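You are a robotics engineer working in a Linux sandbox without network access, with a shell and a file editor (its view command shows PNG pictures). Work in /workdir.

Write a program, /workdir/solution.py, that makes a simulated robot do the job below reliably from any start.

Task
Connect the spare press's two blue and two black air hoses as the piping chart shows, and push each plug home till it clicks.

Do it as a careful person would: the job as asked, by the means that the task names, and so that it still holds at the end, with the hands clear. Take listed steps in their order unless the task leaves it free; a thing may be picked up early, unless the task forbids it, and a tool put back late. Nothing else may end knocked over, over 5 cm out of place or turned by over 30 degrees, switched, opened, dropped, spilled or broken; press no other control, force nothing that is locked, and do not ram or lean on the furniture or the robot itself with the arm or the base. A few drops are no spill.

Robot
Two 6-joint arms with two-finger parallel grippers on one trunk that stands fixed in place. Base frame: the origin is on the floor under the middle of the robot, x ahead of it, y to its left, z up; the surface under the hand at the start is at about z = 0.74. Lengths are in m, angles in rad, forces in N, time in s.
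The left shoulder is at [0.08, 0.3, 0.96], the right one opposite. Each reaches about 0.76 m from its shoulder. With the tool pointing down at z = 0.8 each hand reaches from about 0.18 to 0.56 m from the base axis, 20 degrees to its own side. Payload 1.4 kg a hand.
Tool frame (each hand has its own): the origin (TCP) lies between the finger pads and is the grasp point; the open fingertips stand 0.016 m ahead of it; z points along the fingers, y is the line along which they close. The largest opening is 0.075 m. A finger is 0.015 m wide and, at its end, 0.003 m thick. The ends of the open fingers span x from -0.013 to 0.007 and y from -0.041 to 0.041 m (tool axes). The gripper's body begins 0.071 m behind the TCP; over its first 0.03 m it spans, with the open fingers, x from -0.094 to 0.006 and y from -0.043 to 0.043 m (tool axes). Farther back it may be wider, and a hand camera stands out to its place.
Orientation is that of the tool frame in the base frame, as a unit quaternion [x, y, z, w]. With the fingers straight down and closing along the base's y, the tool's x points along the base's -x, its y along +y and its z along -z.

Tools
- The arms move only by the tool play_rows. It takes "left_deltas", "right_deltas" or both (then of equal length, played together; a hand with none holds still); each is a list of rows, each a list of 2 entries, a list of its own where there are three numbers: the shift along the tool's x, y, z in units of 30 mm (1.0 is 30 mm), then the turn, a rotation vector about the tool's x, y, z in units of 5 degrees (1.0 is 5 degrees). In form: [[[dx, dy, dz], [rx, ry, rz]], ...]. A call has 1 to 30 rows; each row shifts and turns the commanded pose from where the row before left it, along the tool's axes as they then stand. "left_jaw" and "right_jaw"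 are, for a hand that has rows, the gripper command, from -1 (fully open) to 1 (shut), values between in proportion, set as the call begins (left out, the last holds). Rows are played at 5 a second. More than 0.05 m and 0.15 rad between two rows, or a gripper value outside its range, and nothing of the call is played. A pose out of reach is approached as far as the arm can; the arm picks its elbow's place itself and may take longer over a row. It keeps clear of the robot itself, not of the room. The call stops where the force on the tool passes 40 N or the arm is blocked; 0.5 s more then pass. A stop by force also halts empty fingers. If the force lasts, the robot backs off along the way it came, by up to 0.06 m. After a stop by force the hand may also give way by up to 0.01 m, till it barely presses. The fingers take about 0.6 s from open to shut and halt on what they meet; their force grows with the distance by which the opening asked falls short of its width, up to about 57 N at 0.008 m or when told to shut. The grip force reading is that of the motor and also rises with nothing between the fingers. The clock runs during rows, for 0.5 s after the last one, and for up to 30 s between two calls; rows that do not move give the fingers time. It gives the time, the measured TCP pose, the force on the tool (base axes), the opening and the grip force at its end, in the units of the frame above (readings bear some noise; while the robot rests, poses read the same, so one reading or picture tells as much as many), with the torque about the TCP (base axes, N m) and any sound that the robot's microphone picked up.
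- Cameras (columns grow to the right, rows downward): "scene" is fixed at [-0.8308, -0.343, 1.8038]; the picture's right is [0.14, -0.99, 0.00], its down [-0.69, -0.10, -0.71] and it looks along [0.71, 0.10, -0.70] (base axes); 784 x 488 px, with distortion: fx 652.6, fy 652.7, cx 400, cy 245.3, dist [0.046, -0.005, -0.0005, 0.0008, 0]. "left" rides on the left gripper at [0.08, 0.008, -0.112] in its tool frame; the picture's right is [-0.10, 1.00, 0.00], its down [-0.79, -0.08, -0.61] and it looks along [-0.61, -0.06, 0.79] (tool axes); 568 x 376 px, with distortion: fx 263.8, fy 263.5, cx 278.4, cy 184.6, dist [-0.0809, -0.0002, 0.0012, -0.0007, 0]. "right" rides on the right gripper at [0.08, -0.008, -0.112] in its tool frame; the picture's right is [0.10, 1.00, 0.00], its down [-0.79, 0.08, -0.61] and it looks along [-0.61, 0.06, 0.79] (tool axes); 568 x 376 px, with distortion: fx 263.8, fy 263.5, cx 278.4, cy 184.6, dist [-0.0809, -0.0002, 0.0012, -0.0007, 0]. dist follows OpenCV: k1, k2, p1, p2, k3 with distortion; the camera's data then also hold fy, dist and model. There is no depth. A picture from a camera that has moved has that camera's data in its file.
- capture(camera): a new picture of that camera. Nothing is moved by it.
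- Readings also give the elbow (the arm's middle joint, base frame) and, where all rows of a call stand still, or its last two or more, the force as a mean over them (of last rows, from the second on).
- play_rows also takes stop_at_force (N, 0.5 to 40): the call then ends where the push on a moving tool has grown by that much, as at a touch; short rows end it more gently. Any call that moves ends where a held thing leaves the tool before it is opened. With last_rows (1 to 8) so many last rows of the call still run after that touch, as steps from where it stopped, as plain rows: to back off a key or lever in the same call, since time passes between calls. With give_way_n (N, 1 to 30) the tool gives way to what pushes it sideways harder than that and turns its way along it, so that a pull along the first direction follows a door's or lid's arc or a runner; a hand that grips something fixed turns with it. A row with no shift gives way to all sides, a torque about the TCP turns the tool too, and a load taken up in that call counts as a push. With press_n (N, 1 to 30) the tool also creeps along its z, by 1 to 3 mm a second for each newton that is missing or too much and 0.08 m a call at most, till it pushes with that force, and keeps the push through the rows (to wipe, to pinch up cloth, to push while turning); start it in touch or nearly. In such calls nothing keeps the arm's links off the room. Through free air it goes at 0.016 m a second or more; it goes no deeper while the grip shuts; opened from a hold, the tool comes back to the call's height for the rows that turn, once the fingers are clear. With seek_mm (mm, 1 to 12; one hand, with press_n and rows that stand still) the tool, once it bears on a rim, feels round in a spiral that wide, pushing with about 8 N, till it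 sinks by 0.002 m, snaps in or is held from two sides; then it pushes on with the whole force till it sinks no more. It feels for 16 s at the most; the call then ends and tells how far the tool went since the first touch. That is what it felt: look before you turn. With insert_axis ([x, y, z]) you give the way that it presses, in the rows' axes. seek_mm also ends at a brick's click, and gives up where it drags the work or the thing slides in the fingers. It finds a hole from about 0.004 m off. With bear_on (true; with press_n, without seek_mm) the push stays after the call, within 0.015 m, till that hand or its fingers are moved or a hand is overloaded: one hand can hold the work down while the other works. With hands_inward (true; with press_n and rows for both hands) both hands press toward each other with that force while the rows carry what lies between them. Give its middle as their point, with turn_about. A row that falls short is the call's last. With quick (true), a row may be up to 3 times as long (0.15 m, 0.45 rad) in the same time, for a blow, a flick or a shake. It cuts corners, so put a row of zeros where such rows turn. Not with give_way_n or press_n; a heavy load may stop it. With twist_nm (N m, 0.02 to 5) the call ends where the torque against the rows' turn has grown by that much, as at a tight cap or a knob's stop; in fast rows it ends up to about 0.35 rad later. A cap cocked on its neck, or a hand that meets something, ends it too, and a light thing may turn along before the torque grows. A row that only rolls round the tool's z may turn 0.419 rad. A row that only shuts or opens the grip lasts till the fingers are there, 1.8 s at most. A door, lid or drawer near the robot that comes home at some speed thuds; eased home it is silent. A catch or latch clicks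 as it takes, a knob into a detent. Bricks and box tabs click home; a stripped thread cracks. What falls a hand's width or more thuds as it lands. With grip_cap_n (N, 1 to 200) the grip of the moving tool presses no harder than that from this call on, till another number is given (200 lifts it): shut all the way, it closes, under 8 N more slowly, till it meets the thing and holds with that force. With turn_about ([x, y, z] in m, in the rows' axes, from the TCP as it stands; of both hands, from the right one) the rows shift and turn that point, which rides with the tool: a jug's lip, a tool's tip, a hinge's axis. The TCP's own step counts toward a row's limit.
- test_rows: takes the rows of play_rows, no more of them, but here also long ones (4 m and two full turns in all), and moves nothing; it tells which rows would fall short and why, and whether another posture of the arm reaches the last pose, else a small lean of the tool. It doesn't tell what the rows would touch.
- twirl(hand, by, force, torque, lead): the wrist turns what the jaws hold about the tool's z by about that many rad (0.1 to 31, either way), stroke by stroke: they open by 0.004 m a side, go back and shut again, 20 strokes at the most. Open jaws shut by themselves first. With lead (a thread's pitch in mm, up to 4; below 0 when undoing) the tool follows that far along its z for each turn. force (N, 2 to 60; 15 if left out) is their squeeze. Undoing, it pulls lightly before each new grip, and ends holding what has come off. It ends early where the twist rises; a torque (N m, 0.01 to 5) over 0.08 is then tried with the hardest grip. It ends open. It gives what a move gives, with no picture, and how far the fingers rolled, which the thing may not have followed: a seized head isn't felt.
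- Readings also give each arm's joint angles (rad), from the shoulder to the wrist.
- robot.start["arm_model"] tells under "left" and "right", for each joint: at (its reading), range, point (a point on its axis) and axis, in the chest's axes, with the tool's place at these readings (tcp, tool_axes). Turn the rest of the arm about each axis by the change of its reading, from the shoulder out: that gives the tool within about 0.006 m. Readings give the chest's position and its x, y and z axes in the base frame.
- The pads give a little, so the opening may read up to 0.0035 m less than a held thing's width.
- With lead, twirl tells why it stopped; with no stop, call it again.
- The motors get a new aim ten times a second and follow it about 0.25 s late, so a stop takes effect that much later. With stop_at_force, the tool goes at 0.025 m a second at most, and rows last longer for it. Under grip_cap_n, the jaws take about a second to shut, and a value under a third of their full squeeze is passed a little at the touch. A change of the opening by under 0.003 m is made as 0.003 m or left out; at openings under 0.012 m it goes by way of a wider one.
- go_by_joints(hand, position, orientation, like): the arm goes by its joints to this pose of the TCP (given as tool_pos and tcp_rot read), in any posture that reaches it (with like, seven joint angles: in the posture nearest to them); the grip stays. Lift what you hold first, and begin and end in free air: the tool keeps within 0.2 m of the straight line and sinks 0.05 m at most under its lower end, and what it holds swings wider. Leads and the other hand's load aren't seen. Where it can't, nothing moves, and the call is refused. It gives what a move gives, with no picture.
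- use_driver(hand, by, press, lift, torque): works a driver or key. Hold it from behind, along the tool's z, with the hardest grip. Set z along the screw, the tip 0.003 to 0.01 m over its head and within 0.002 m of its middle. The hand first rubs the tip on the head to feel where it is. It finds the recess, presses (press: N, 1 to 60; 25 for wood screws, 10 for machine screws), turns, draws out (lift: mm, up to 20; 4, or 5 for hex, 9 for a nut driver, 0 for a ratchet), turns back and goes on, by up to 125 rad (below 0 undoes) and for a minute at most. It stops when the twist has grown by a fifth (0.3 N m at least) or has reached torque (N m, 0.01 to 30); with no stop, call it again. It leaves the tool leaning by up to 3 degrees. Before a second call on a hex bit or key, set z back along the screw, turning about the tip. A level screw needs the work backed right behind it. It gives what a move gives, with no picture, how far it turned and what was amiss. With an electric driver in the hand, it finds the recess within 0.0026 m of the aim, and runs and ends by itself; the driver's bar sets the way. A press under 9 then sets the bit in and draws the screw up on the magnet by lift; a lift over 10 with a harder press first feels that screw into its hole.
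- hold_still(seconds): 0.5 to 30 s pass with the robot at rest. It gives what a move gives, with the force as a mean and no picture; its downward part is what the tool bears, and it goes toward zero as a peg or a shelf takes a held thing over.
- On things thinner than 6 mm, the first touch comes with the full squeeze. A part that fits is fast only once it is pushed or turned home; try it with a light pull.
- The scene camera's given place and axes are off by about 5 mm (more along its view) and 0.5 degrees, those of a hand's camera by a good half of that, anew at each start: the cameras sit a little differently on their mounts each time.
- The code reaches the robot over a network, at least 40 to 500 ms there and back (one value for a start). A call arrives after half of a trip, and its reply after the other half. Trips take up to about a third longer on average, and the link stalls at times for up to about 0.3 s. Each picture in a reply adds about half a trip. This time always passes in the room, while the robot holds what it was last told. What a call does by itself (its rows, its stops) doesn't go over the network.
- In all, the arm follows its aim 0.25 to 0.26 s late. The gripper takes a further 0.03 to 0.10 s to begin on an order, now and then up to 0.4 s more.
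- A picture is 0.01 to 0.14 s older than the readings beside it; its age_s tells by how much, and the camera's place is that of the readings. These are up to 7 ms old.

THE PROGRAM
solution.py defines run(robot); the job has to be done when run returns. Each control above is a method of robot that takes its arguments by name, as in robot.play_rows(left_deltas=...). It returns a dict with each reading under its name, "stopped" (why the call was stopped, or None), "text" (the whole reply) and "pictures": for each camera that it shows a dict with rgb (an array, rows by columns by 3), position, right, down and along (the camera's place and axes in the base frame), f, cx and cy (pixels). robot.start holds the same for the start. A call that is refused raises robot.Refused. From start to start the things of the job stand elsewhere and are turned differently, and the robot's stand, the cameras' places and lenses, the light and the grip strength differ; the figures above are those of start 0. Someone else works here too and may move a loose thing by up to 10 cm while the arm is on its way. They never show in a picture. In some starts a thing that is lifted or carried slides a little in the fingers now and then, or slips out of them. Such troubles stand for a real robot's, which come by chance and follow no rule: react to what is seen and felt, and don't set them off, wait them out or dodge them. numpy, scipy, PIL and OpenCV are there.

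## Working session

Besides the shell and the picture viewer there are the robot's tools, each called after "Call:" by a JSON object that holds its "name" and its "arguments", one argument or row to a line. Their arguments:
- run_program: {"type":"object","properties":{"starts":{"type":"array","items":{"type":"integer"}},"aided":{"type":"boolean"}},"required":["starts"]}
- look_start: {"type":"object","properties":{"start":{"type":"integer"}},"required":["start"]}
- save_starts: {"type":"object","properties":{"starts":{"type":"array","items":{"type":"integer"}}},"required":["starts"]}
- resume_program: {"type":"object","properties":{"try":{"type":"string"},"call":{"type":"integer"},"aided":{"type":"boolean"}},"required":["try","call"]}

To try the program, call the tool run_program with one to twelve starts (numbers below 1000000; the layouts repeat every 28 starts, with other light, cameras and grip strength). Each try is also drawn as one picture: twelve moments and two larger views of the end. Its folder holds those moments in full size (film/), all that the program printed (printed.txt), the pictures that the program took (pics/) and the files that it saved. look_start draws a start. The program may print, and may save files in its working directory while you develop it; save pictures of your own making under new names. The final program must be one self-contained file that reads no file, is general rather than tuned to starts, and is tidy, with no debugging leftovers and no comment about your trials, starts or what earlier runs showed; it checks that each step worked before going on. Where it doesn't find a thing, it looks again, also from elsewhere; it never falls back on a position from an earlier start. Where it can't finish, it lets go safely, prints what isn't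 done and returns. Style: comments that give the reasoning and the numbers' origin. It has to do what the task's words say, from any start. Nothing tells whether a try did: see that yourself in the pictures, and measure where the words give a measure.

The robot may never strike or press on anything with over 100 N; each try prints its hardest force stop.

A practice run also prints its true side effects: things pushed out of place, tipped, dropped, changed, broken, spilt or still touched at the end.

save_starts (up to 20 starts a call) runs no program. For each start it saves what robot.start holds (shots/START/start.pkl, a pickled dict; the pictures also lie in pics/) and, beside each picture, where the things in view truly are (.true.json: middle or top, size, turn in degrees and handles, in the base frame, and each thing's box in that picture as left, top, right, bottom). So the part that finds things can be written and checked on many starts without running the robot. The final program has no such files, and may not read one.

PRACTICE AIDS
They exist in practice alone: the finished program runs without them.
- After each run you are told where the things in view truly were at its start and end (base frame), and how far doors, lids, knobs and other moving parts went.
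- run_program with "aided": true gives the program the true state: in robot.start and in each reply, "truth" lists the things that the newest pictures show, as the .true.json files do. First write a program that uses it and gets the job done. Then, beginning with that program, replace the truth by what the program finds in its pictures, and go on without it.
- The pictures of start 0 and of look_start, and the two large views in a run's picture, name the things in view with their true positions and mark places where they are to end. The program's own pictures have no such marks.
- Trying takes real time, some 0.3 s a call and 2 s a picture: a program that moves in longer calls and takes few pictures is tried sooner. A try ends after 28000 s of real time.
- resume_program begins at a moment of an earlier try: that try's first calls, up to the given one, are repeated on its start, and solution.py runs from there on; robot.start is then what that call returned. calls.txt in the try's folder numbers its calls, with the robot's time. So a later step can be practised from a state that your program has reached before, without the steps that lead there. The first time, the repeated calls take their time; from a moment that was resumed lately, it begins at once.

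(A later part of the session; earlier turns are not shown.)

```bash
cd /workdir; wc -l src/*.py; cat src/70_job.py
```

```text
   163 src/10_kin.py
   172 src/20_cam.py
   140 src/30_press.py
   190 src/35_plug.py
   191 src/40_arm.py
   324 src/50_bench.py
   219 src/60_plan.py
   385 src/65_hands.py
   437 src/70_job.py
  2221 total


# ---------------------------------------------------------------- the job

MOST_SETBACKS, MOST_MOVES, MOST_PULLS, MOST_SHOVES, MOST_CLEARINGS = 24, 24, 4, 10, 4  # a job without trouble takes 3 to 6 moves
MOST_SHIFT = 0.04  # the press may be moved by 5 cm, and seating the plugs may add a little


def viewpoint(hand, place, height=0.96, turn=0.0, pitch=0.0):
    """A tool frame from which the camera has the place on the table above the fingers in its picture."""
    x, y = place[:2] - arm_base(hand)[:2]
    return from_polar(hand, np.array([np.clip(np.arctan2(y, x), -2.3, 2.3), np.clip(np.hypot(x, y) - 0.02, 0.24, 0.43),
                                      height, turn, pitch, 0.0]))


class Job:
    def __init__(self, robot):
        self.bench = Bench(robot)
        self.moves = dict.fromkeys(PORT_U, 0)  # how often a plug has been laid ready for each port
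        self.clearings = dict.fromkeys(PORT_U, 0)  # how often another hose has been moved out of its way
        self.calibrated, self.pulls, self.shoves = False, 0, 0
        self.stale = None  # the points of the table that want a new look; None for all

    def calibrate_cameras(self):
        for arm in self.bench.arms.values():
            arm.mount, _ = fit_mount(arm.look(), arm.given_mount)

    def find_press(self):
        bench = self.bench
        for bearing in (None, -30, 40, 0, 75, -55):
            for hand, arm in bench.arms.items():
                if bearing is not None:
                    bench.use(hand)
                    bench.travel(arm, from_polar(hand, np.array([bearing * DEG * SIDE[hand], 0.25, 0.99, 0, 0, 0])), 0.02)
                if bench.look(arm, search=True).view is not None:
                    return
        raise Setback('the press is nowhere to be seen')

    def calibrate_arms(self):
        bench = self.bench
        for hand in sorted(SIDE, key=lambda hand: np.linalg.norm(bench.place[:2] - arm_base(hand)[:2])):
            if np.linalg.norm(bench.place[:2] - arm_base(hand)[:2]) < 0.62:
                arm = bench.use(hand)
                for u, height, turn, pitch in ((-0.1, 0.95, 0, 0), (0, 0.92, 30, 10), (0.1, 0.95, 0, 0), (0, 0.92, -30, 0)):
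                    bench.travel(arm, viewpoint(hand, apply(bench.press, (u, -0.03, 0)), height, turn * DEG, pitch * DEG), 0.02)
                    bench.look(arm, search=True)
        bench.chart = bench.press

    def zone(self, us, vs):
        """Points that cover that part of the table, in the press's frame."""
        u, v = np.meshgrid(np.arange(min(us), max(us) + MM, 0.025), np.arange(min(vs), max(vs) + MM, 0.025))
        X = apply(self.bench.press, np.c_[u.ravel(), v.ravel(), np.full(u.size, LYING_Z - TABLE)])
        return X[self.bench.room(X) > 0]

    def scan(self, X):
        """Looks at the points from above, each time from where most of the rest shows."""
        bench, views = self.bench, []
        if not len(X):
            return
        for hand, arm in bench.arms.items():
            poses = from_polar(hand, np.array([(SIDE[hand] * bearing * DEG, distance, 0.96, turn * DEG, 0, 0) for bearing in range(-60, 136, 15)
                                               for distance in (0.23, 0.3, 0.37, 0.44) for turn in (-60, 0, 60)]))
            for pose in poses[(bench.clearance(hand, poses, 0.02) > 0.04) & (poses[:, 1, 3] * SIDE[hand] > -0.05)]:
                camera = pose @ arm.mount
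                # A plug has to show as a whole.
                shown = np.linalg.norm(X - camera[:3, 3], axis=1) < 0.45
                for d in patch((-20, 20), (-20, 20)):
                    shown &= bench.in_sight(arm.shot, X + d, camera)
                views.append((arm, pose, shown))
        rest = np.ones(len(X), bool)
        while True:
            arm, pose, shown = max(views, key=lambda view: (view[2] & rest).mean() / (1 + np.linalg.norm(view[0].pose[:3, 3] - view[1][:3, 3])))
            if (shown & rest).mean() <= 0.015:
                return
            bench.travel(bench.use(arm.hand), pose, 0.02)
            bench.look(arm)
            rest &= ~shown

    def pinches(self, paths, port, anchor, otherwise):
        """Ways to take the hoses themselves, with their costs. otherwise is that of the best way to take a plug."""
        bench, colour = self.bench, COLOUR_OF[port]
        if not anchor:  # a loose hose is best held at its waist, and must not be mistaken for a seated one
            seated = [apply(bench.press, mouth(other) - [0, LEG / 2, 0]) for other in bench.plugged if COLOUR_OF[other] == colour]
            stretches = [(stretch, 40 * (WAIST - stretch.back) + (not stretch.side) * DRAGGING / 2)
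                         for path in paths for stretch in bench.stretches(colour, path, WAIST - 0.01)
                         if all(np.linalg.norm(stretch.place - place) > 0.14 for place in seated)]
        elif otherwise > 2 * REGRIP:
            if not paths:  # the loose end is out of sight, so the hose is followed from its port
                start = bench.press @ port_frame(anchor, HOME)
                start[2, 3] = LYING_Z
                paths = [bench.trace(Stretch(colour, start))[0][::-1]]
            stretches = [(stretch, REGRIP + 20 * (HOSE_LENGTH - stretch.slack)) for stretch in bench.stretches(colour, paths[0], 0.26)]
        else:
            stretches = []
        return [(cost + more, grip) for stretch, more in stretches for grip, cost in grips_for(bench, stretch)]

    def choose(self, plugs, port, anchor=None, limits=()):
        """The best way to bring one of the plugs nearer to the port: a grip, and where to lay it, or None to seat it.

        anchor holds its hose's other end. With limits, the hose is only laid ready, outside those work zones.
        """
        bench, options, grips = self.bench, [(np.inf, None, None)], []
        ways, side = {} if limits else seaters(bench, port), np.sign(PORT_U[port])
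        paths, fuss = [], 0 if anchor else np.clip(15 - 1.5 * self.moves[port], 0, 12)
        for plug in plugs:
            path, bend = bench.trace(plug)
            paths.append(path)
            # Once this plug is seated, the other has to lie beyond the port, where the hand has room. It does if the
            # hose bends that way, uncrossed, and is drawn in from there. Each move in vain makes that count less.
            inward = bend == side or side * apply(inverse(plug.pose), path[-1])[1] > -0.008
            u, v, _ = apply(inverse(bench.press), path[-1]) - mouth(port) + [0, LEG, 0]
            inside = rescale(side * u * min(LEG / np.hypot(u, v), 1), 0.11, 0.05)
            unseen = not any(np.linalg.norm(other.place - path[-1]) < 0.04 for other in bench.loose if other.colour == plug.colour)
            # A plug that is turned far while its hose stays lying throws a loop in it.
            coiled = rescale(np.arccos(unit(plug.pose[:3, 0]) @ bench.press[:3, 1]), 70 * DEG, 115 * DEG)
            for grip, cost in grips_for(bench, plug):
                grips.append((cost + (0 if anchor else DRAGGING), grip))
                if (grip.hand, grip.pitch) in ways and not grip.flip and not grip.roll:
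                    options.append((cost + ways[grip.hand, grip.pitch] - min(ways.values())
                                    + fuss * max(inward, inside, unseen, coiled), grip, None))
        if min(cost for cost, _, _ in options) > REGRIP:
            grips += self.pinches(paths, port, anchor, min((cost for cost, _ in grips), default=np.inf))
            best = {(grip.hand, grip.flip, bool(grip.plug.back)): (cost, grip) for cost, grip in sorted(grips, key=lambda item: -item[0])}
            spots = Spots(bench, anchor, limits)
            for cost, grip in best.values():
                spot, more = spots.best(grip, port)
                options.append((cost + more, grip, spot))
        return min(options, key=lambda option: option[0])[1:]

    def bring(self, grip, spot, port, anchor=None):
        """Does what was chosen."""
        bench = self.bench
        if grip is None:
            raise Setback('no plug can be taken')
        handling, before = Handling(bench, grip), apply(grip.plug.pose, (0.5 * grip.plug.back, 0, 0))
        try:
            if grip.plug.back:
                handling.pinch()
                bench.forget_hose(grip.plug.colour, grip.plug.path)
            else:
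                handling.take(spot is None)
            if spot is None:
                handling.seat(port, anchor)
            else:
                self.moves[port] += 1
                if anchor and grip.plug.back:
                    handling.drag(spot)
                else:
                    handling.lay(spot, anchor is None)
        except Setback:
            bench.failed.append(grip)
            handling.give_up(anchor)
            raise
        X = self.zone((-0.56, 0.56), (-0.4, 0.16))
        after = apply(bench.press, mouth(port)) if spot is None else spot[:3, 3]
        self.stale = X[(np.linalg.norm(X - before, axis=1) < 0.17) | (np.linalg.norm(X - after, axis=1) < 0.28)]

    def free_hose(self):
        """Pulls at a hose that runs under the press. Returns False if there is none."""
        bench, options = self.bench, []
        for plug in bench.loose:
            u, v, _ = apply(inverse(bench.press), bench.trace(plug)[0]).T
            under = (np.abs(u) < PLATE_U) & (np.abs(v) < PLATE_V)
            if not under.any():
                continue
            side, i = np.sign(u[0]), under.argmax()
            # It is pulled along the press's length, since across that the press would ride along on the hose.
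            # Once most of it is out, only the corner is left on it.
            if side * u[0] < PLATE_U + PULL:
                pulls = [(0, (side * (PLATE_U + 0.07), v[under].max() - 0.025), PULL)]
            else:
                pulls = [(slant, (u[i], v[i]) + (0.008 * i - 0.02) * np.array([side * np.cos(slant), -np.sin(slant)]), 0.1)
                         for slant in np.array([35, 50, 65]) * DEG]
            for slant, place, length in pulls:
                start = bench.press @ frame(spin(2, np.arccos(side) - side * slant), (*place, LYING_Z - TABLE))
                for grip, cost in grips_for(bench, plug):
                    poses = shifted(grip.frame(start), np.outer((0, length), start[:3, 0]) + 0.025 * UP)
                    ends = tightness(bench.clearance(grip.hand, poses, 0.014)) + strain(bench.arms[grip.hand].angles(poses), 0.3)
                    # The outer leg comes first: drawn across it, the inner one would jam.
                    options.append((cost + ends.max() - 60 * (side * u[i] + v[i]) - slant, grip, start, length))
        cost, grip, start, length = min(options, key=lambda option: option[0], default=(np.inf, None, None, None))
        if cost == np.inf:
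            return False
        self.pulls += 1
        handling = Handling(bench, grip)
        try:
            handling.take()
            handling.draw_out(start, length)
        except Setback:
            bench.failed.append(grip)
            handling.give_up(None)
            raise
        bench.doubt_press(0.005)
        X = self.zone((-0.56, 0.56), (-0.4, 0.16))
        self.scan(X[np.linalg.norm(X - start[:3, 3], axis=1) < 0.27])
        return True

    def least_room(self):
        """The hand's clearance at the tightest of the empty ports."""
        bench = self.bench
        return min(max(seat_room(bench, hand, port, SEAT_PITCHES[1]) for hand in SIDE) for port in PORT_U if port not in bench.plugged)

    def room_wanted(self):
        """How far each end of the press should go back for the hand to fit between the ports and the platform."""
        bench, start = self.bench, self.bench.place
        best = -np.inf, None
        for left, right in sorted(np.ndindex(9, 9), key=lambda steps: sum(steps) + max(steps)):
            left, right = 0.006 * left, 0.006 * right
            moved = bench.chart @ frame(spin(2, (right - left) / 0.36), (0, (left + right) / 2, 0))
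            if left + right > 2 * MOST_SHIFT:
                continue
            bench.place = np.r_[moved[:2, 3], heading_of(moved[:3, 0])]
            room = self.least_room()
            best = max(best, (room, (left, right)))
            if room > 0.011:
                break
        bench.place = start
        return best[1]

    def shove(self, target, sense, distance, port=None):
        """Slides the press back (sense 1) or forward, with the side of the shut fingers against that point of it."""
        bench, way, options = self.bench, sense * self.bench.press[:3, 1], []
        for hand in SIDE:
            for facing in (1, -1):
                point = np.array([-3, 4.5 * facing * sense, 6]) * MM
                for pitch in (0.0, 12 * DEG, -8 * DEG):
                    R = attitude(heading_of(facing * bench.press[:3, 0]), pitch)
                    line = frame(R, apply(bench.press, target) - R @ point)
                    q = bench.arms[hand].angles(shifted(line, distance * way))
                    room = bench.clearance(hand, shifted(line, np.outer([-0.012], way)), SHUT, port)[0]
                    if room > (0.002 if sense > 0 else -0.02) and joint_room(q) > 0:  # the chart's boxes are generous
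                        aim = q + jacobian(hand, q, point).T @ way * 24 / STIFFNESS
                        options.append((min(room, 0.012) * 40 + min(joint_room(aim), 0.4) - abs(pitch), hand, line, point))
        if not options:
            raise Setback('the press cannot be reached')
        _, hand, line, point = max(options, key=lambda option: option[0])
        arm, near = bench.use(hand), -0.009 * way
        bench.travel(arm, shifted(line, near + 0.06 * UP), SHUT)
        before = bench.press
        bench.look(arm)
        line = bench.press @ inverse(before) @ line
        arm.follow([shifted(line, near + z * UP) for z in (0.03, 0.012)], 0.012)
        arm.settle(shifted(line, near), 1.5 * MM)
        arm.follow([line], 0.012, free=False)
        for force in (4, 9):
            arm.push(line, point, force * way)
        start = last = way @ apply(arm.pose, point)
        for _ in range(30):  # the force eases off as the press moves, or it would run on
            arm.push(line, point, force * way)
            now = way @ apply(arm.pose, point)
            moved = now - start - 0.25 * MM * (force - 9)  # so much the arm gives, unread
            if moved > distance - 5 * MM or force > 26:
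                break
            force, last = force + 1.2 - 0.16 * (now - last) / MM - 0.6 * (moved > 3 * MM), now
        arm.relax()
        arm.follow([shifted(arm.pose, -0.012 * way), shifted(arm.pose, -0.012 * way + 0.05 * UP)], 0.012, free=False)
        bench.press_slid(target[0], sense * max(moved, 0))
        self.look_at_press(arm, target[0] / 2)
        if self.stale is not None:
            self.stale = np.vstack([self.stale, self.zone((-0.3, 0.3), (-0.1, 0.16))])

    def look_at_press(self, arm, u=0.0):
        bench = self.bench
        for turn in (0, 30, -30):
            bench.travel(arm, viewpoint(arm.hand, apply(bench.press, (u, -0.03, 0)), 0.95, turn * DEG), 0.02)
            if bench.look(arm, search=True).view is not None:
                return
        raise Setback('the press is out of sight')

    def make_room(self):
        """Slides the press back from the platform, end by end, if the hand would not fit in between."""
        bench = self.bench
        while self.shoves < MOST_SHOVES and self.least_room() < (0.005 if bench.plugged else 0.009):
            now = inverse(bench.chart) @ bench.press
            short = self.room_wanted() - apply(now, [(-0.18, 0, 0), (0.18, 0, 0)])[:, 1]
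            spare = MOST_SHIFT - np.linalg.norm(now[:2, 3])
            free = [port for port in (('LEFT A', 'LEFT B'), ('RIGHT A', 'RIGHT B'))[short.argmax()] if port not in bench.plugged]
            if short.max() < 0.003 or spare < 0.004 or not free:
                return
            self.shoves += 1
            self.shove(mouth(free[0]), 1, min(short.max() + 0.004, 0.03, spare / 0.5), free[0])

    def draw_back(self):
        """If the press has slid too far back, pushes it forward at the cylinder that is farther from the platform."""
        bench = self.bench
        excess = (inverse(bench.chart) @ bench.press)[1, 3] - MOST_SHIFT
        if excess > 0.005:
            ends = [np.array([u, 0.053, 0.05]) for u in (-0.18, 0.18)]
            far = max(ends, key=lambda end: next(gaps_to([PLATFORM], apply(bench.press, end)))[0])
            self.shove(far, -1, min(excess / 0.5 + 0.005, 0.03))

    def clear_away(self, plugs, port, limit):
        """Moves one of these plugs' hoses out of the port's work zone. Returns False if that can't be done."""
        outer = [hose[1] for hose in HOSES if self.bench.plugged.isdisjoint(hose)]
        begun = sum(len(self.bench.plugged.intersection(hose)) == 1 for hose in HOSES)
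        plugs = [plug for plug in plugs if any(COLOUR_OF[other] == plug.colour for other in outer)]
        if not plugs or begun > 1 or self.clearings[port] == MOST_CLEARINGS:
            return False
        colour = plugs[0].colour
        # It is laid ready for its own port if it can be, but not where other hoses are to be seated before it.
        own = [other for other in outer if COLOUR_OF[other] == colour][-1]
        limits = [limit + np.sign(limit) * 0.03, *(np.sign(PORT_U[other]) * STAGE for other in outer[:outer.index(own)] if other != port)]
        grip, spot = self.choose([plug for plug in plugs if plug.colour == colour], own, None, limits)
        if grip is not None:
            self.clearings[port] += 1
            self.bring(grip, spot, own)
        return grip is not None

    def begin_hose(self, port, paths):
        """Does the next thing toward seating the first plug of a hose. paths holds each loose plug's hose."""
        bench, colour = self.bench, COLOUR_OF[port]
        own = [plug for plug in paths if plug.colour == colour]
        if own and bench.unplugged(colour) > 2:
            nearest = min(own, key=lambda plug: np.linalg.norm(paths[plug] - apply(bench.press, mouth(port)), axis=1).mean())
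            own = [plug for plug in own if plug is nearest or np.linalg.norm(plug.place - paths[nearest][-1]) < 0.04]
        grip, spot = self.choose(own, port)
        # Its other plug will land up to 0.19 m beyond the port, and is hard to take well if it lies on a hose there.
        ready = grip is not None and spot is None
        limit = np.sign(PORT_U[port]) * ((abs(PORT_U[port]) + 0.19 if ready else STAGE) - 0.03 * self.clearings[port])
        others = [plug for plug, path in paths.items() if plug not in own and work_zone(bench, path, limit).mean() > 0.15]
        if others and others[0].colour == colour and not ready:
            others += own  # either of two alike hoses may go
        if not self.clear_away(others, port, limit):
            self.bring(grip, spot, port)

    def end_hose(self, port, anchor, paths):
        """Does the next thing toward seating the second plug of the hose that anchor holds."""
        bench, colour = self.bench, COLOUR_OF[port]
        plugs, bend = [plug for plug in paths if plug.colour == colour], apply(bench.press, mouth(anchor) - [0, LEG, 0])

        def doubt(plug):
            """Its hose has to bend in front of the anchor, and should not lead to another loose plug."""
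            paired = any(np.linalg.norm(other.place - paths[plug][-1]) < 0.03 for other in plugs if other is not plug)
            return np.linalg.norm(plug.bend - bend) + 0.1 * paired

        mates = [plug for plug in sorted(plugs, key=doubt)[:1] if doubt(plug) < 0.24 or bench.unplugged(colour) == 1]
        if mates and mates[0].crowding > 0.5 and any(grip.plug.colour == colour for grip in bench.failed[-1:]):
            others = [plug for plug, path in paths.items()
                      if plug is not mates[0] and np.linalg.norm(path - mates[0].place, axis=1).min() < 0.03]
            if self.clear_away(others, port, np.sign(PORT_U[anchor]) * STAGE):
                return
        self.bring(*self.choose(mates, port, anchor), port, anchor)

    def step(self):
        """Does the next thing that is wanted, from a fresh look."""
        bench = self.bench
        # A hose that is begun comes first. Its outer port does, so that the other plug trails on the open table.
        colour, *ports = min((hose for hose in HOSES if not bench.plugged.issuperset(hose[1:])), key=bench.plugged.isdisjoint)
        port, other = sorted(ports, key=lambda port: port in bench.plugged)
        self.make_room()
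        self.survey(colour)
        paths = {plug: bench.trace(plug)[0] for plug in bench.loose}
        if other in bench.plugged:
            self.end_hose(port, other, paths)
        else:
            self.begin_hose(port, paths)

    def inspect(self):
        """Looks the ports over, and takes up again any that twice shows empty and never plugged."""
        bench, empty = self.bench, dict.fromkeys(self.bench.plugged, 0)
        for arm in bench.arms.values():
            arm.pops = 0
        for u, turn in ((-0.09, 0), (0.09, 0), (-0.14, 30), (0.14, -30), (0, 0)):
            if not empty:
                return
            place = apply(bench.press, (u, -0.06, 0))
            arm = bench.use(min(SIDE, key=lambda hand: np.linalg.norm(place - arm_base(hand))))
            bench.travel(arm, viewpoint(arm.hand, place, 0.95, turn * DEG), 0.02)
            shot = bench.look(arm)
            for port in list(empty):
                verdict = shows_plug(shot, port, COLOUR_OF[port])
                empty[port] += verdict is not None
                if verdict:
                    del empty[port]
        bench.plugged -= {port for port, count in empty.items() if count > 1}

    def survey(self, colour):
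        """Looks again where things may have moved, and after a setback all over, farther out too if a plug is missing."""
        bench = self.bench
        if self.stale is not None:
            self.scan(self.stale)
            return
        self.scan(self.zone((-0.52, 0.52), (-0.36, 0.12)))
        if sum(plug.colour == colour for plug in bench.loose) < bench.unplugged(colour):
            X = self.zone((-0.66, 0.66), (-0.52, 0.24))
            u, v, _ = apply(inverse(bench.press), X).T
            table = np.maximum(bench.ground['table'], 1 - bench.ground['seen'])
            self.scan(X[((np.abs(u) > 0.52) | (np.abs(v + 0.12) > 0.24)) & (blur(table, 8)[cells_of(X)] > 0.5)])

    def prepare(self):
        if not self.calibrated:
            self.calibrate_cameras()
            self.find_press()
            self.calibrate_arms()
            self.calibrated = True
        self.scan(self.zone((-0.52, 0.52), (-0.36, 0.12)))
        while self.pulls < MOST_PULLS and self.free_hose():
            pass
        self.stale = np.zeros((0, 3))

    def work(self):
        """Goes on from a fresh look after each setback, till the job is done or there is no hope of it."""
        bench, prepared, setbacks = self.bench, False, 0
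        while setbacks < MOST_SETBACKS and sum(self.moves.values()) < MOST_MOVES:
            try:
                if not prepared:
                    self.prepare()
                    prepared = True
                if any(arm.pops for arm in bench.arms.values()):
                    self.inspect()
                    raise Setback('a plug was heard to pop out')
                if len(bench.plugged) < len(PORT_U):
                    self.step()
                    continue
                self.draw_back()
                self.inspect()
                if len(bench.plugged) == len(PORT_U):
                    return
                raise Setback('a plug has come out')
            except Setback as why:
                print(f'Setback: {why}')
                setbacks, self.stale = setbacks + 1, None

    def finish(self):
        for arm in self.bench.arms.values():
            try:
                self.bench.park(arm)
            except Setback as why:
                print(f'The {arm.hand} arm could not be parked: {why}')
        missing = [f'{colour} plug in port {port}' for port, colour in COLOUR_OF.items() if port not in self.bench.plugged]
        print('Not done: ' + ', '.join(missing) if missing else 'All eight plugs have clicked home.')


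def run(robot):
    job = Job(robot)
    job.work()
    job.finish()
```

```bash
cd /workdir; cat src/65_hands.py
```

```text
# ---------------------------------------------------------------- handling a plug

HIGH_Z, LOW_Z = 1.03, 0.84  # at the first a hose held at its waist hangs clear of the table, at the second it trails on it
ROCKING = np.array([0, 1, 2, 3, 2, 1, 0, -1, -2, -3, -2, -1, 0]) / 3  # up and down once, in 2.6 s
FIRST_DEPTH = 1.7 * MM  # how deep the tip seems to be when it bears on the port's mouth with 4 N
LOOKS_FARTHER = 2.3 * MM  # than it is: light and blur make a held plug look thin


class Handling:
    """One hand's dealings with one plug."""

    def __init__(self, bench, grip):
        self.bench, self.grip, self.colour = bench, grip, grip.plug.colour
        self.arm = bench.use(grip.hand)
        self.marks = None  # how the held plug showed when it was taken
        self.seen = np.eye(4)  # the press as the last picture had it, relative to the running estimate
        self.blind = False  # whether the platform hides the port

    def sight(self, known, within):
        """Looks for the plug again. Returns it with its frame fitted finely, and whether it showed."""
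        shot = self.bench.look(self.arm)
        close = [plug for plug in self.bench.loose if plug.colour == self.colour and plug.pose[:3, 0] @ known.pose[:3, 0] > 0.7
                 and np.linalg.norm(plug.place - known.place) < within and plug.shot is shot]
        if not close and behind_platform(known.pose, shot.pose):
            return known, True
        plug = min(close, key=lambda plug: np.linalg.norm(plug.place - known.place), default=known)
        pose, found = fit_plug(shot, self.colour, shot.pose, plug.pose, LYING, (4, 3, 2, 1.5) if close else (9, 6, 4, 3, 2, 1.5))
        if found > 0.4:
            plug.pose = pose
        return plug, bool(close) or found > 0.4

    def touch_down(self, goal):
        """Lowers the hand in small steps till it no longer follows. Returns whether it has met something."""
        arm = self.arm
        for height in np.arange(4, -22, -3.5) * MM:
            for down in (0, 2.5, 5):  # friction alone may hold it up against a few newtons
                before = arm.pose[2, 3]
                arm.follow([shifted(goal, height * UP)], 0.012, free=False, down=down)
                if before - arm.pose[2, 3] > (1.2 + 0.3 * bool(down)) * MM or arm.pose[2, 3] < goal[2, 3] + height + 2.5 * MM:
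                    break
            else:
                arm.follow([shifted(goal, (height + MM) * UP)], 0.012, free=False)
                return True
        return False

    def take(self, to_seat=False):
        bench, arm, grip = self.bench, self.arm, self.grip
        plug = grip.plug
        bench.travel(arm, shifted(grip.frame(plug.pose), HOVER * UP), 0.03)
        plug, showed = self.sight(plug, 0.035)
        if not showed:
            raise Setback('the plug is not where it was')
        grip.plug = plug
        opening, aside = plug.faces[0] - plug.faces[1], np.mean(plug.faces)
        goal = grip.frame(plug.pose, aside)
        if bench.clearance(arm.hand, goal[None], opening)[0] < MM:
            raise Setback('there is no room for the hand')
        arm.follow([shifted(goal, 0.045 * UP), shifted(goal, 0.024 * UP)], 0.015, opening)
        plug, _ = self.sight(plug, 0.015)
        for attempt in range(4):
            if attempt:
                arm.follow([shifted(arm.pose, 0.016 * UP)], 0.012)
            goal = grip.frame(plug.pose, aside)
            arm.settle(shifted(goal, 0.016 * UP), 1.2 * MM)
            arm.follow([shifted(goal, 0.008 * UP)], 0.012, free=False)
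            if not self.touch_down(goal):
                raise Setback('the fingers find no table')
            if bench.room(arm.pose[:3, 3] - 0.01 * UP) > 0.012:
                bench.touched_table(arm, grip.plug.crowding < 0.25)
            plug, _ = self.sight(plug, 0.015)
            if to_seat:  # an arched hose lifts the plug's tail, and the hand has no room to make up for that at the port
                for grip.tilt in np.clip(np.arcsin(plug.pose[2, 0]), -12 * DEG - grip.pitch, 0) * np.array([1, 0.5, 0]):
                    if bench.clearance(arm.hand, grip.frame(plug.pose, aside)[None], opening)[0] > 2 * MM:
                        break
            miss = untwist(inverse(arm.pose) @ grip.frame(plug.pose, aside))
            if abs(miss[3]) < 2.5 * MM and abs(miss[4]) < 4 * MM and abs(miss[2]) < 10 * DEG and abs(miss[1]) < 6 * DEG:
                break
        bench.forget_hose(self.colour, bench.trace(plug)[0])
        # The plug lies on what the fingertips rest on, which may be other hoses.
        ray = unit(plug.place - (arm.pose @ arm.mount)[:3, 3])
        guess = inverse(arm.pose) @ shifted(plug.pose, ray / ray[2] * (lowest_tip(arm.pose, arm.opening) - TABLE))
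        arm.grip(SHUT)
        # The pads centre the plug and turn it along themselves.
        along = unit(guess[:3, 0] * [1, 0, 1])
        across = np.array([0, np.sign(guess[1, 1]), 0])
        arm.held = frame(np.c_[along, across, np.cross(along, across)], guess[:3, 3] * [1, 0, 1])
        if not self.holds:
            raise Setback('the fingers hold no plug, or more than one')
        arm.follow([shifted(arm.pose, z * UP) for z in (0.015, 0.04)], 0.012)
        if behind_platform(arm.pose @ arm.held, arm.pose @ arm.mount):
            arm.follow([shifted(arm.pose, 0.04 * UP)], 0.012)
        shot = arm.look()  # out of the hand's deep shadow
        arm.held, found = fit_plug(shot, self.colour, arm.mount, arm.held, PINCHED)
        if found < 0.35:
            raise Setback('the plug does not show in the fingers')
        # Among other hoses it may have lain higher or lower than the fingertips told. Its size in the picture
        # tells its distance only roughly, but shows a gross error.
        by_size = fit_plug(shot, self.colour, arm.mount, arm.held, UNSURE)[0]
        farther = self.ray @ (by_size - arm.held)[:3, 3] - LOOKS_FARTHER
        if abs(farther) > (3.5 if grip.plug.crowding > 0.6 else 7) * MM:
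            arm.held = shifted(arm.held, farther * self.ray)
        self.note_hold(shot)

    def pinch(self):
        """Takes the hose itself."""
        bench, arm, grip = self.bench, self.arm, self.grip
        pose, offsets = grip.plug.pose, np.arange(-16, 17)
        bench.travel(arm, shifted(grip.frame(pose), HOVER * UP), 0.026)
        for height in (0.03, 0.012):
            shot = arm.look()
            across = apply(pose, patch(range(-20, 1, 4), offsets) - 3 * MM * UP)
            shown = sample(shot.maps[self.colour], shot.project(across)).reshape(-1, len(offsets)).mean(0)
            shown = ndimage.uniform_filter1d(shown, 5)
            if shown.max() < 0.25:
                raise Setback('the hose is not where it was')
            pose = pose @ frame(np.eye(3), (0, offsets[np.argmax(shown - 0.02 * np.abs(offsets))] * MM, 0))
            arm.settle(shifted(grip.frame(pose), height * UP), 2 * MM)
        self.touch_down(grip.frame(pose))
        arm.grip(SHUT)
        arm.held = usual_hold(grip.flip, grip.pitch)
        if not self.holds:
            raise Setback('the fingers hold no hose, or more than one')

    @property
    def holds(self):
        """Whether the fingers stand as far apart as one plug or one hose is thick, less what the pads give."""
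        return 0.002 < self.arm.opening < 0.0085 if self.grip.plug.back else 0.0095 < self.arm.opening < 0.016

    @property
    def ray(self):
        """From the camera toward the held plug, in tool axes."""
        return unit((self.arm.held - self.arm.mount)[:3, 3])

    @property
    def tip(self):
        return apply(self.arm.held, (TIP, 0, 0))

    @property
    def covers_nose(self):
        """Whether the fingers would meet the fitting, which reaches 3.7 mm above the axis where they lie."""
        edge = apply(inverse(self.arm.held), FINGER[:4, [2, 1, 0]] * [1, 0, 1])
        return np.interp(3.7 * MM, edge[:, 2], edge[:, 0]) > TIP - HOME - 0.5 * MM

    def note_hold(self, shot):
        self.marks = landmarks(shot, self.colour, inverse(self.arm.held) @ self.arm.mount)

    def check_hold(self, shot):
        """Allows for it if the plug has slid in the fingers.

        What lies behind it may mimic one of its edges, so the collar and both flanks have to agree.
        """
        arm = self.arm
        if not self.holds:
            raise Setback('the plug has slipped out')
        if not behind_platform(arm.pose @ arm.held, arm.pose @ arm.mount):
            ahead, *wider = landmarks(shot, self.colour, inverse(arm.held) @ arm.mount) - self.marks
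            if abs(ahead) > 1.2 and (-np.sign(ahead) * np.array(wider) > 0.4).all():
                along = unit(np.cross(np.cross(self.ray, arm.held[:3, 0]), self.ray))
                arm.held = shifted(arm.held, along * ahead / shot.focal[1] * np.linalg.norm((arm.held - arm.mount)[:3, 3]))

    def release(self):
        arm = self.arm
        arm.relax()
        arm.grip(max(arm.opening, 0.012) + 0.011)
        arm.held = None
        arm.follow([shifted(arm.pose, z * UP) for z in (0.01, 0.025, 0.05)], 0.015, free=False)

    def lay(self, spot, high=True):
        """Lays the hose down with what is held at that frame, drawing it in so that the rest trails behind."""
        bench, arm = self.bench, self.arm
        goal, side, (runs, _) = self.grip.frame(spot), self.grip.plug.side, run_in(bench, self.grip, spot)
        bench.travel(arm, runs[0], None, HIGH_Z if high else LOW_Z, 0.03 if high and not side else 0.11, 0.03)
        if not self.holds:
            raise Setback('the plug has slipped out')
        arm.follow([*runs[1:], shifted(goal, 0.01 * UP)], 0.015)
        self.touch_down(goal)
        self.release()

    def drag(self, spot):
        """Draws a pinched hose, whose other end is seated, to that frame on a low and straight way, or till it is taut."""
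        arm = self.arm
        for pose in drag_way(arm.pose, self.grip.frame(spot)):
            arm.follow([pose], 0.012, free=False)
            if np.linalg.norm((pose - arm.pose)[:3, 3]) > 0.025:  # about 4 N
                break
        arm.relax()
        self.touch_down(shifted(arm.pose, (self.grip.frame(spot) - arm.pose)[2, 3] * UP))
        self.release()

    def draw_out(self, start, length):
        """Takes the plug to that frame, pulls it that far straight on with as much force as it takes, and lets go."""
        arm, way, force = self.arm, start[:3, 0], 4
        line = shifted(self.grip.frame(start), 0.025 * UP)
        arm.follow([between(arm.pose, line, share) for share in (0.3, 0.6, 1)], 0.015, free=False)
        last = 0
        for _ in range(40):
            stopped = arm.push(line, self.tip, force * way)
            now = way @ (apply(arm.pose, self.tip) - apply(line, self.tip))
            if now > length or force > 23 or stopped or not self.holds:
                break
            force, last = max(force + 2 - 0.2 * (now - last) / MM, 4), now
        arm.relax()
        self.touch_down(shifted(line, now * way - 0.025 * UP))
        self.release()

    def depth(self, port, free=True, search=False):
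        """The held plug's tip relative to the port's mouth, and the press's frame.

        That is the one of a new picture, or, where the platform hides too much, of the last that showed it.
        """
        bench, arm = self.bench, self.arm
        self.blind = behind_platform(bench.press @ port_frame(port, 0), arm.pose @ arm.mount)
        if search or not self.blind:
            shot = bench.look(arm, search)
            if free:  # at the port, its ring spoils the plug's outline
                self.check_hold(shot)
            if shot.view is not None:
                self.seen = inverse(bench.press) @ arm.pose @ arm.mount @ inverse(shot.view)
            elif search or behind_platform(bench.press @ port_frame('4' if PORT_U[port] > 0 else '1', 0), shot.pose):
                self.blind = True
            else:
                raise Setback('the press is not where it was')
        press = bench.press @ self.seen
        return apply(inverse(press) @ arm.pose, self.tip) - mouth(port), press

    def line_at(self, port, press):
        """The tool's frame with the tip in the port's mouth, and the way in."""
        return press @ port_frame(port, 0) @ inverse(self.arm.held), press[:3, 1]

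    def line_up(self, port, offset):
        """Brings the tip before the port by sight. Returns the tool's frame for the first touch, and the way in."""
        arm = self.arm
        for depth, within in ((-0.005, 1.5 * MM), (-0.004, 0.7 * MM), (-0.003, 0.7 * MM), (-0.003, 1 * MM)):
            tip, press = self.depth(port, depth == -0.005)
            line, way = self.line_at(port, shifted(press, press[:3, :3] @ offset))
            if np.hypot(*(tip - offset)[::2]) < within and tip[1] > -0.0065 and depth > -0.005:
                break
            if self.covers_nose or self.bench.clearance(arm.hand, line[None], 0.014, port)[0] < -5 * MM:
                raise Setback('the plug sits badly in the fingers')
            arm.settle(shifted(line, depth * way), 0.5 * MM, self.tip, 3)
        return line, way

    def feed(self, line, way):
        """Moves along the line till the plug meets something. Returns how far its tip then is beside the line.

        A push through free air would swing the tip upward.
        """
        arm = self.arm
        for depth in np.arange(-1, 14, 2) * MM:
            goal = shifted(line, depth * way)
            arm.follow([goal], 0.012, free=False)
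            miss = apply(goal, self.tip) - apply(arm.pose, self.tip)
            if way @ miss > 2.8 * MM or np.linalg.norm(np.cross(way, miss)) > 3 * MM:
                break
        return np.linalg.norm(np.cross(way, miss))

    def rocking(self, port, angle):
        """Nods up and down by that angle, as far as the hand has room."""
        arm, nods = self.arm, ROCKING * angle
        room = self.bench.clearance(arm.hand, nodded(arm.pose, self.tip, self.bench.press[:3, 1], nods), 0.014, port)
        return nods[room > min(room[0], 0) - 2 * MM]

    def press_home(self, port, snaps, height):
        """Pushes ever harder till the plug snaps in. height is that of its tip while it is straight in the bore.

        A straight plug takes 16 to 18 N, and one cocked by 4 degrees more than the press stands at its ends.
        Its tilt is not known that well, so it is rocked up and down through the straight.
        """
        arm, force, lift, slides = self.arm, 15.0, -0.8, 0
        tip, press = self.depth(port, False)
        for angle in np.array([4.5, 4.5, 6, 7.5, 9, 9]) * DEG:
            if slides == 2 or abs(tip[0]) > 7 * MM or abs(tip[2]) > 10 * MM:
                return
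            # A hand that sinks or rides up cocks the plug in the fingers, so that is countered.
            lift = np.clip(lift - 0.6 * (tip[2] - height) / MM, -4, 3)
            (line, way), start = self.line_at(port, shifted(press, height * UP)), apply(arm.pose, self.tip)
            arm.push(line, self.tip, force * way + lift * UP, self.rocking(port, angle))
            slid = way @ (apply(arm.pose, self.tip) - start) - (arm.snaps > snaps) * HOME / 2
            if slid > 5 * MM:
                self.bench.press_slid(PORT_U[port], slid)
            if arm.snaps > snaps:
                return
            before, (tip, press) = apply(press, mouth(port)), self.depth(port, False)
            moved = way @ (apply(press, mouth(port)) - before) > 4 * MM
            force, slides = force + 1.15 * (not moved), slides + moved

    def before_port(self, port, press, height):
        """The tool's frame with the tip that high above the port and 12 mm before it, or as far as there is room."""
        gaps = np.arange(12 * MM, 4.5 * MM - height / 2, -MM)
        poses = shifted(press @ port_frame(port, -gaps) @ inverse(self.arm.held), height * UP)
        return poses[self.bench.clearance(self.arm.hand, poses, 0.014, port).clip(max=0.009).argmax()]

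    def duck(self, anchor):
        """Carries the plug low over the anchor's and dips it beside the cylinder, so that its hose slips under the platform.

        Carried higher all the way, the hose rides up the platform's side and may stay leaning on it.
        """
        bench, arm, side = self.bench, self.arm, np.sign(PORT_U[anchor])
        if bench.room(apply(bench.press, (side * 0.08, -0.18, 0.09))) > 0.05:
            return
        v, z = (a.ravel() for a in np.meshgrid(np.arange(-0.1, -0.06, 0.005), np.arange(0.025, 0.06, 0.005)))
        poses = bench.press @ frame(spin(2, np.pi / 2), np.c_[np.full(len(v), side * 0.097), v, z]) @ inverse(arm.held)
        cost = 0.1 * tightness(bench.clearance(arm.hand, poses, 0.014) - 3 * MM) + z
        if np.isfinite(cost.min()):
            bench.travel(arm, poses[cost.argmin()], None, LOW_Z - 0.02, 0.11, 0.025)

    def approach(self, port):
        """Brings the plug down in front of the port, looking on the way."""
        bench, arm = self.bench, self.arm
        for _ in range(3):
            bench.travel(arm, self.before_port(port, bench.press, 0.05), None, LOW_Z, 0.11, 0.025)
            _, press = self.depth(port, search=True)
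            if arm.shot.view is not None and np.linalg.norm((self.before_port(port, press, 0.05) - arm.pose)[:3, 3]) < 0.025:
                break
        else:
            raise Setback('the port is not where it was')
        for height in (0.025, 0.0):
            arm.follow([self.before_port(port, press, z) for z in (height + 0.012, height)], 0.012)
            if height:
                _, press = self.depth(port)

    def try_bore(self, port, line, way, wary):
        """Pushes gently, then harder. Returns where the tip is at the first push, and whether it is in the bore."""
        arm = self.arm
        arm.push(line, self.tip, 4 * way)
        first = self.depth(port, False)[0] - [0, 2.5 * MM * self.blind, 0]  # the joints' readings add what the arm bends
        # A tip that stops early is farther from the camera than it seemed, so it is too low, and would be cocked.
        if wary and first[1] < FIRST_DEPTH - (3 if self.blind else 1.2) * MM:
            return first, False
        arm.push(line, self.tip, 11 * way, self.rocking(port, 2.5 * DEG))
        # In the bore it gains 1.6 to 4 mm between these pushes, on the rim 0.6 mm at most.
        return first, self.depth(port, False)[0][1] - first[1] > (1.3 + 4.2 * self.blind) * MM

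    def seat(self, port, anchor=None):
        bench, arm = self.bench, self.arm
        if anchor:
            self.duck(anchor)
        self.approach(port)
        snaps = arm.snaps
        for attempt, offset in enumerate(np.array([(0, 0, 0)] * 3 + [(0, 0, 2.5), (0, 0, -2.5), (2, 0, 0), (-2, 0, 0)]) * MM):
            line, way = self.line_up(port, offset)
            first, entered = None, False
            try:
                if self.feed(line, way) < 3 * MM:
                    first, entered = self.try_bore(port, line, way, attempt < 2)
                if entered:
                    self.press_home(port, snaps, np.clip(first[2], -1.5 * MM, 1.5 * MM))
            except Setback as why:
                print(why)
                entered = True
            if arm.snaps > snaps:
                bench.plugged.add(port)
                self.release()
                return
            arm.relax()
            for _ in range(1 + entered):
                arm.follow([shifted(arm.pose, -0.007 * way)], 0.012, free=False)
            if entered:
                break  # the plug has turned in the fingers, so it is gripped anew
            if first is not None:  # where it met the port tells how far from the camera the tip really is
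                ray = unit(self.tip - arm.mount[:3, 3])
                arm.held = shifted(arm.held, ray * np.clip((FIRST_DEPTH - first[1]) / (way @ arm.pose[:3, :3] @ ray), -0.01, 0.01))
                if not behind_platform(arm.pose @ arm.held, arm.pose @ arm.mount):
                    self.note_hold(arm.look())
        raise Setback(f'the plug does not go into port {port}')

    def give_up(self, anchor):
        """After a setback: lays down a plug that is still held, where it can be taken again, and lifts the hand."""
        bench, arm, grip = self.bench, self.arm, self.grip
        arm.relax()
        if arm.held is not None and self.holds and arm.pose[2, 3] > TABLE + 0.03:
            spots = Spots(bench, anchor)
            cost = spots.cost + spots.reach(grip.hand, grip.flip, grip.pitch, 15 * DEG)
            cost = cost + 6 * np.linalg.norm(spots.frames[:, :3, 3] - grip.plug.place, axis=1)
            cost = cost + np.abs(wrap(heading_of(spots.frames[:, :3, 0]) - heading_of(grip.plug.pose[:3, 0])))
            for spot in spots.frames[np.argsort(cost)[[0, 10, 40]]]:
                try:
                    return self.lay(spot, False)
                except Setback:
                    if not self.holds:
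                        break
        if arm.held is not None or arm.pose[2, 3] < TRAVEL_Z:
            self.release()
```

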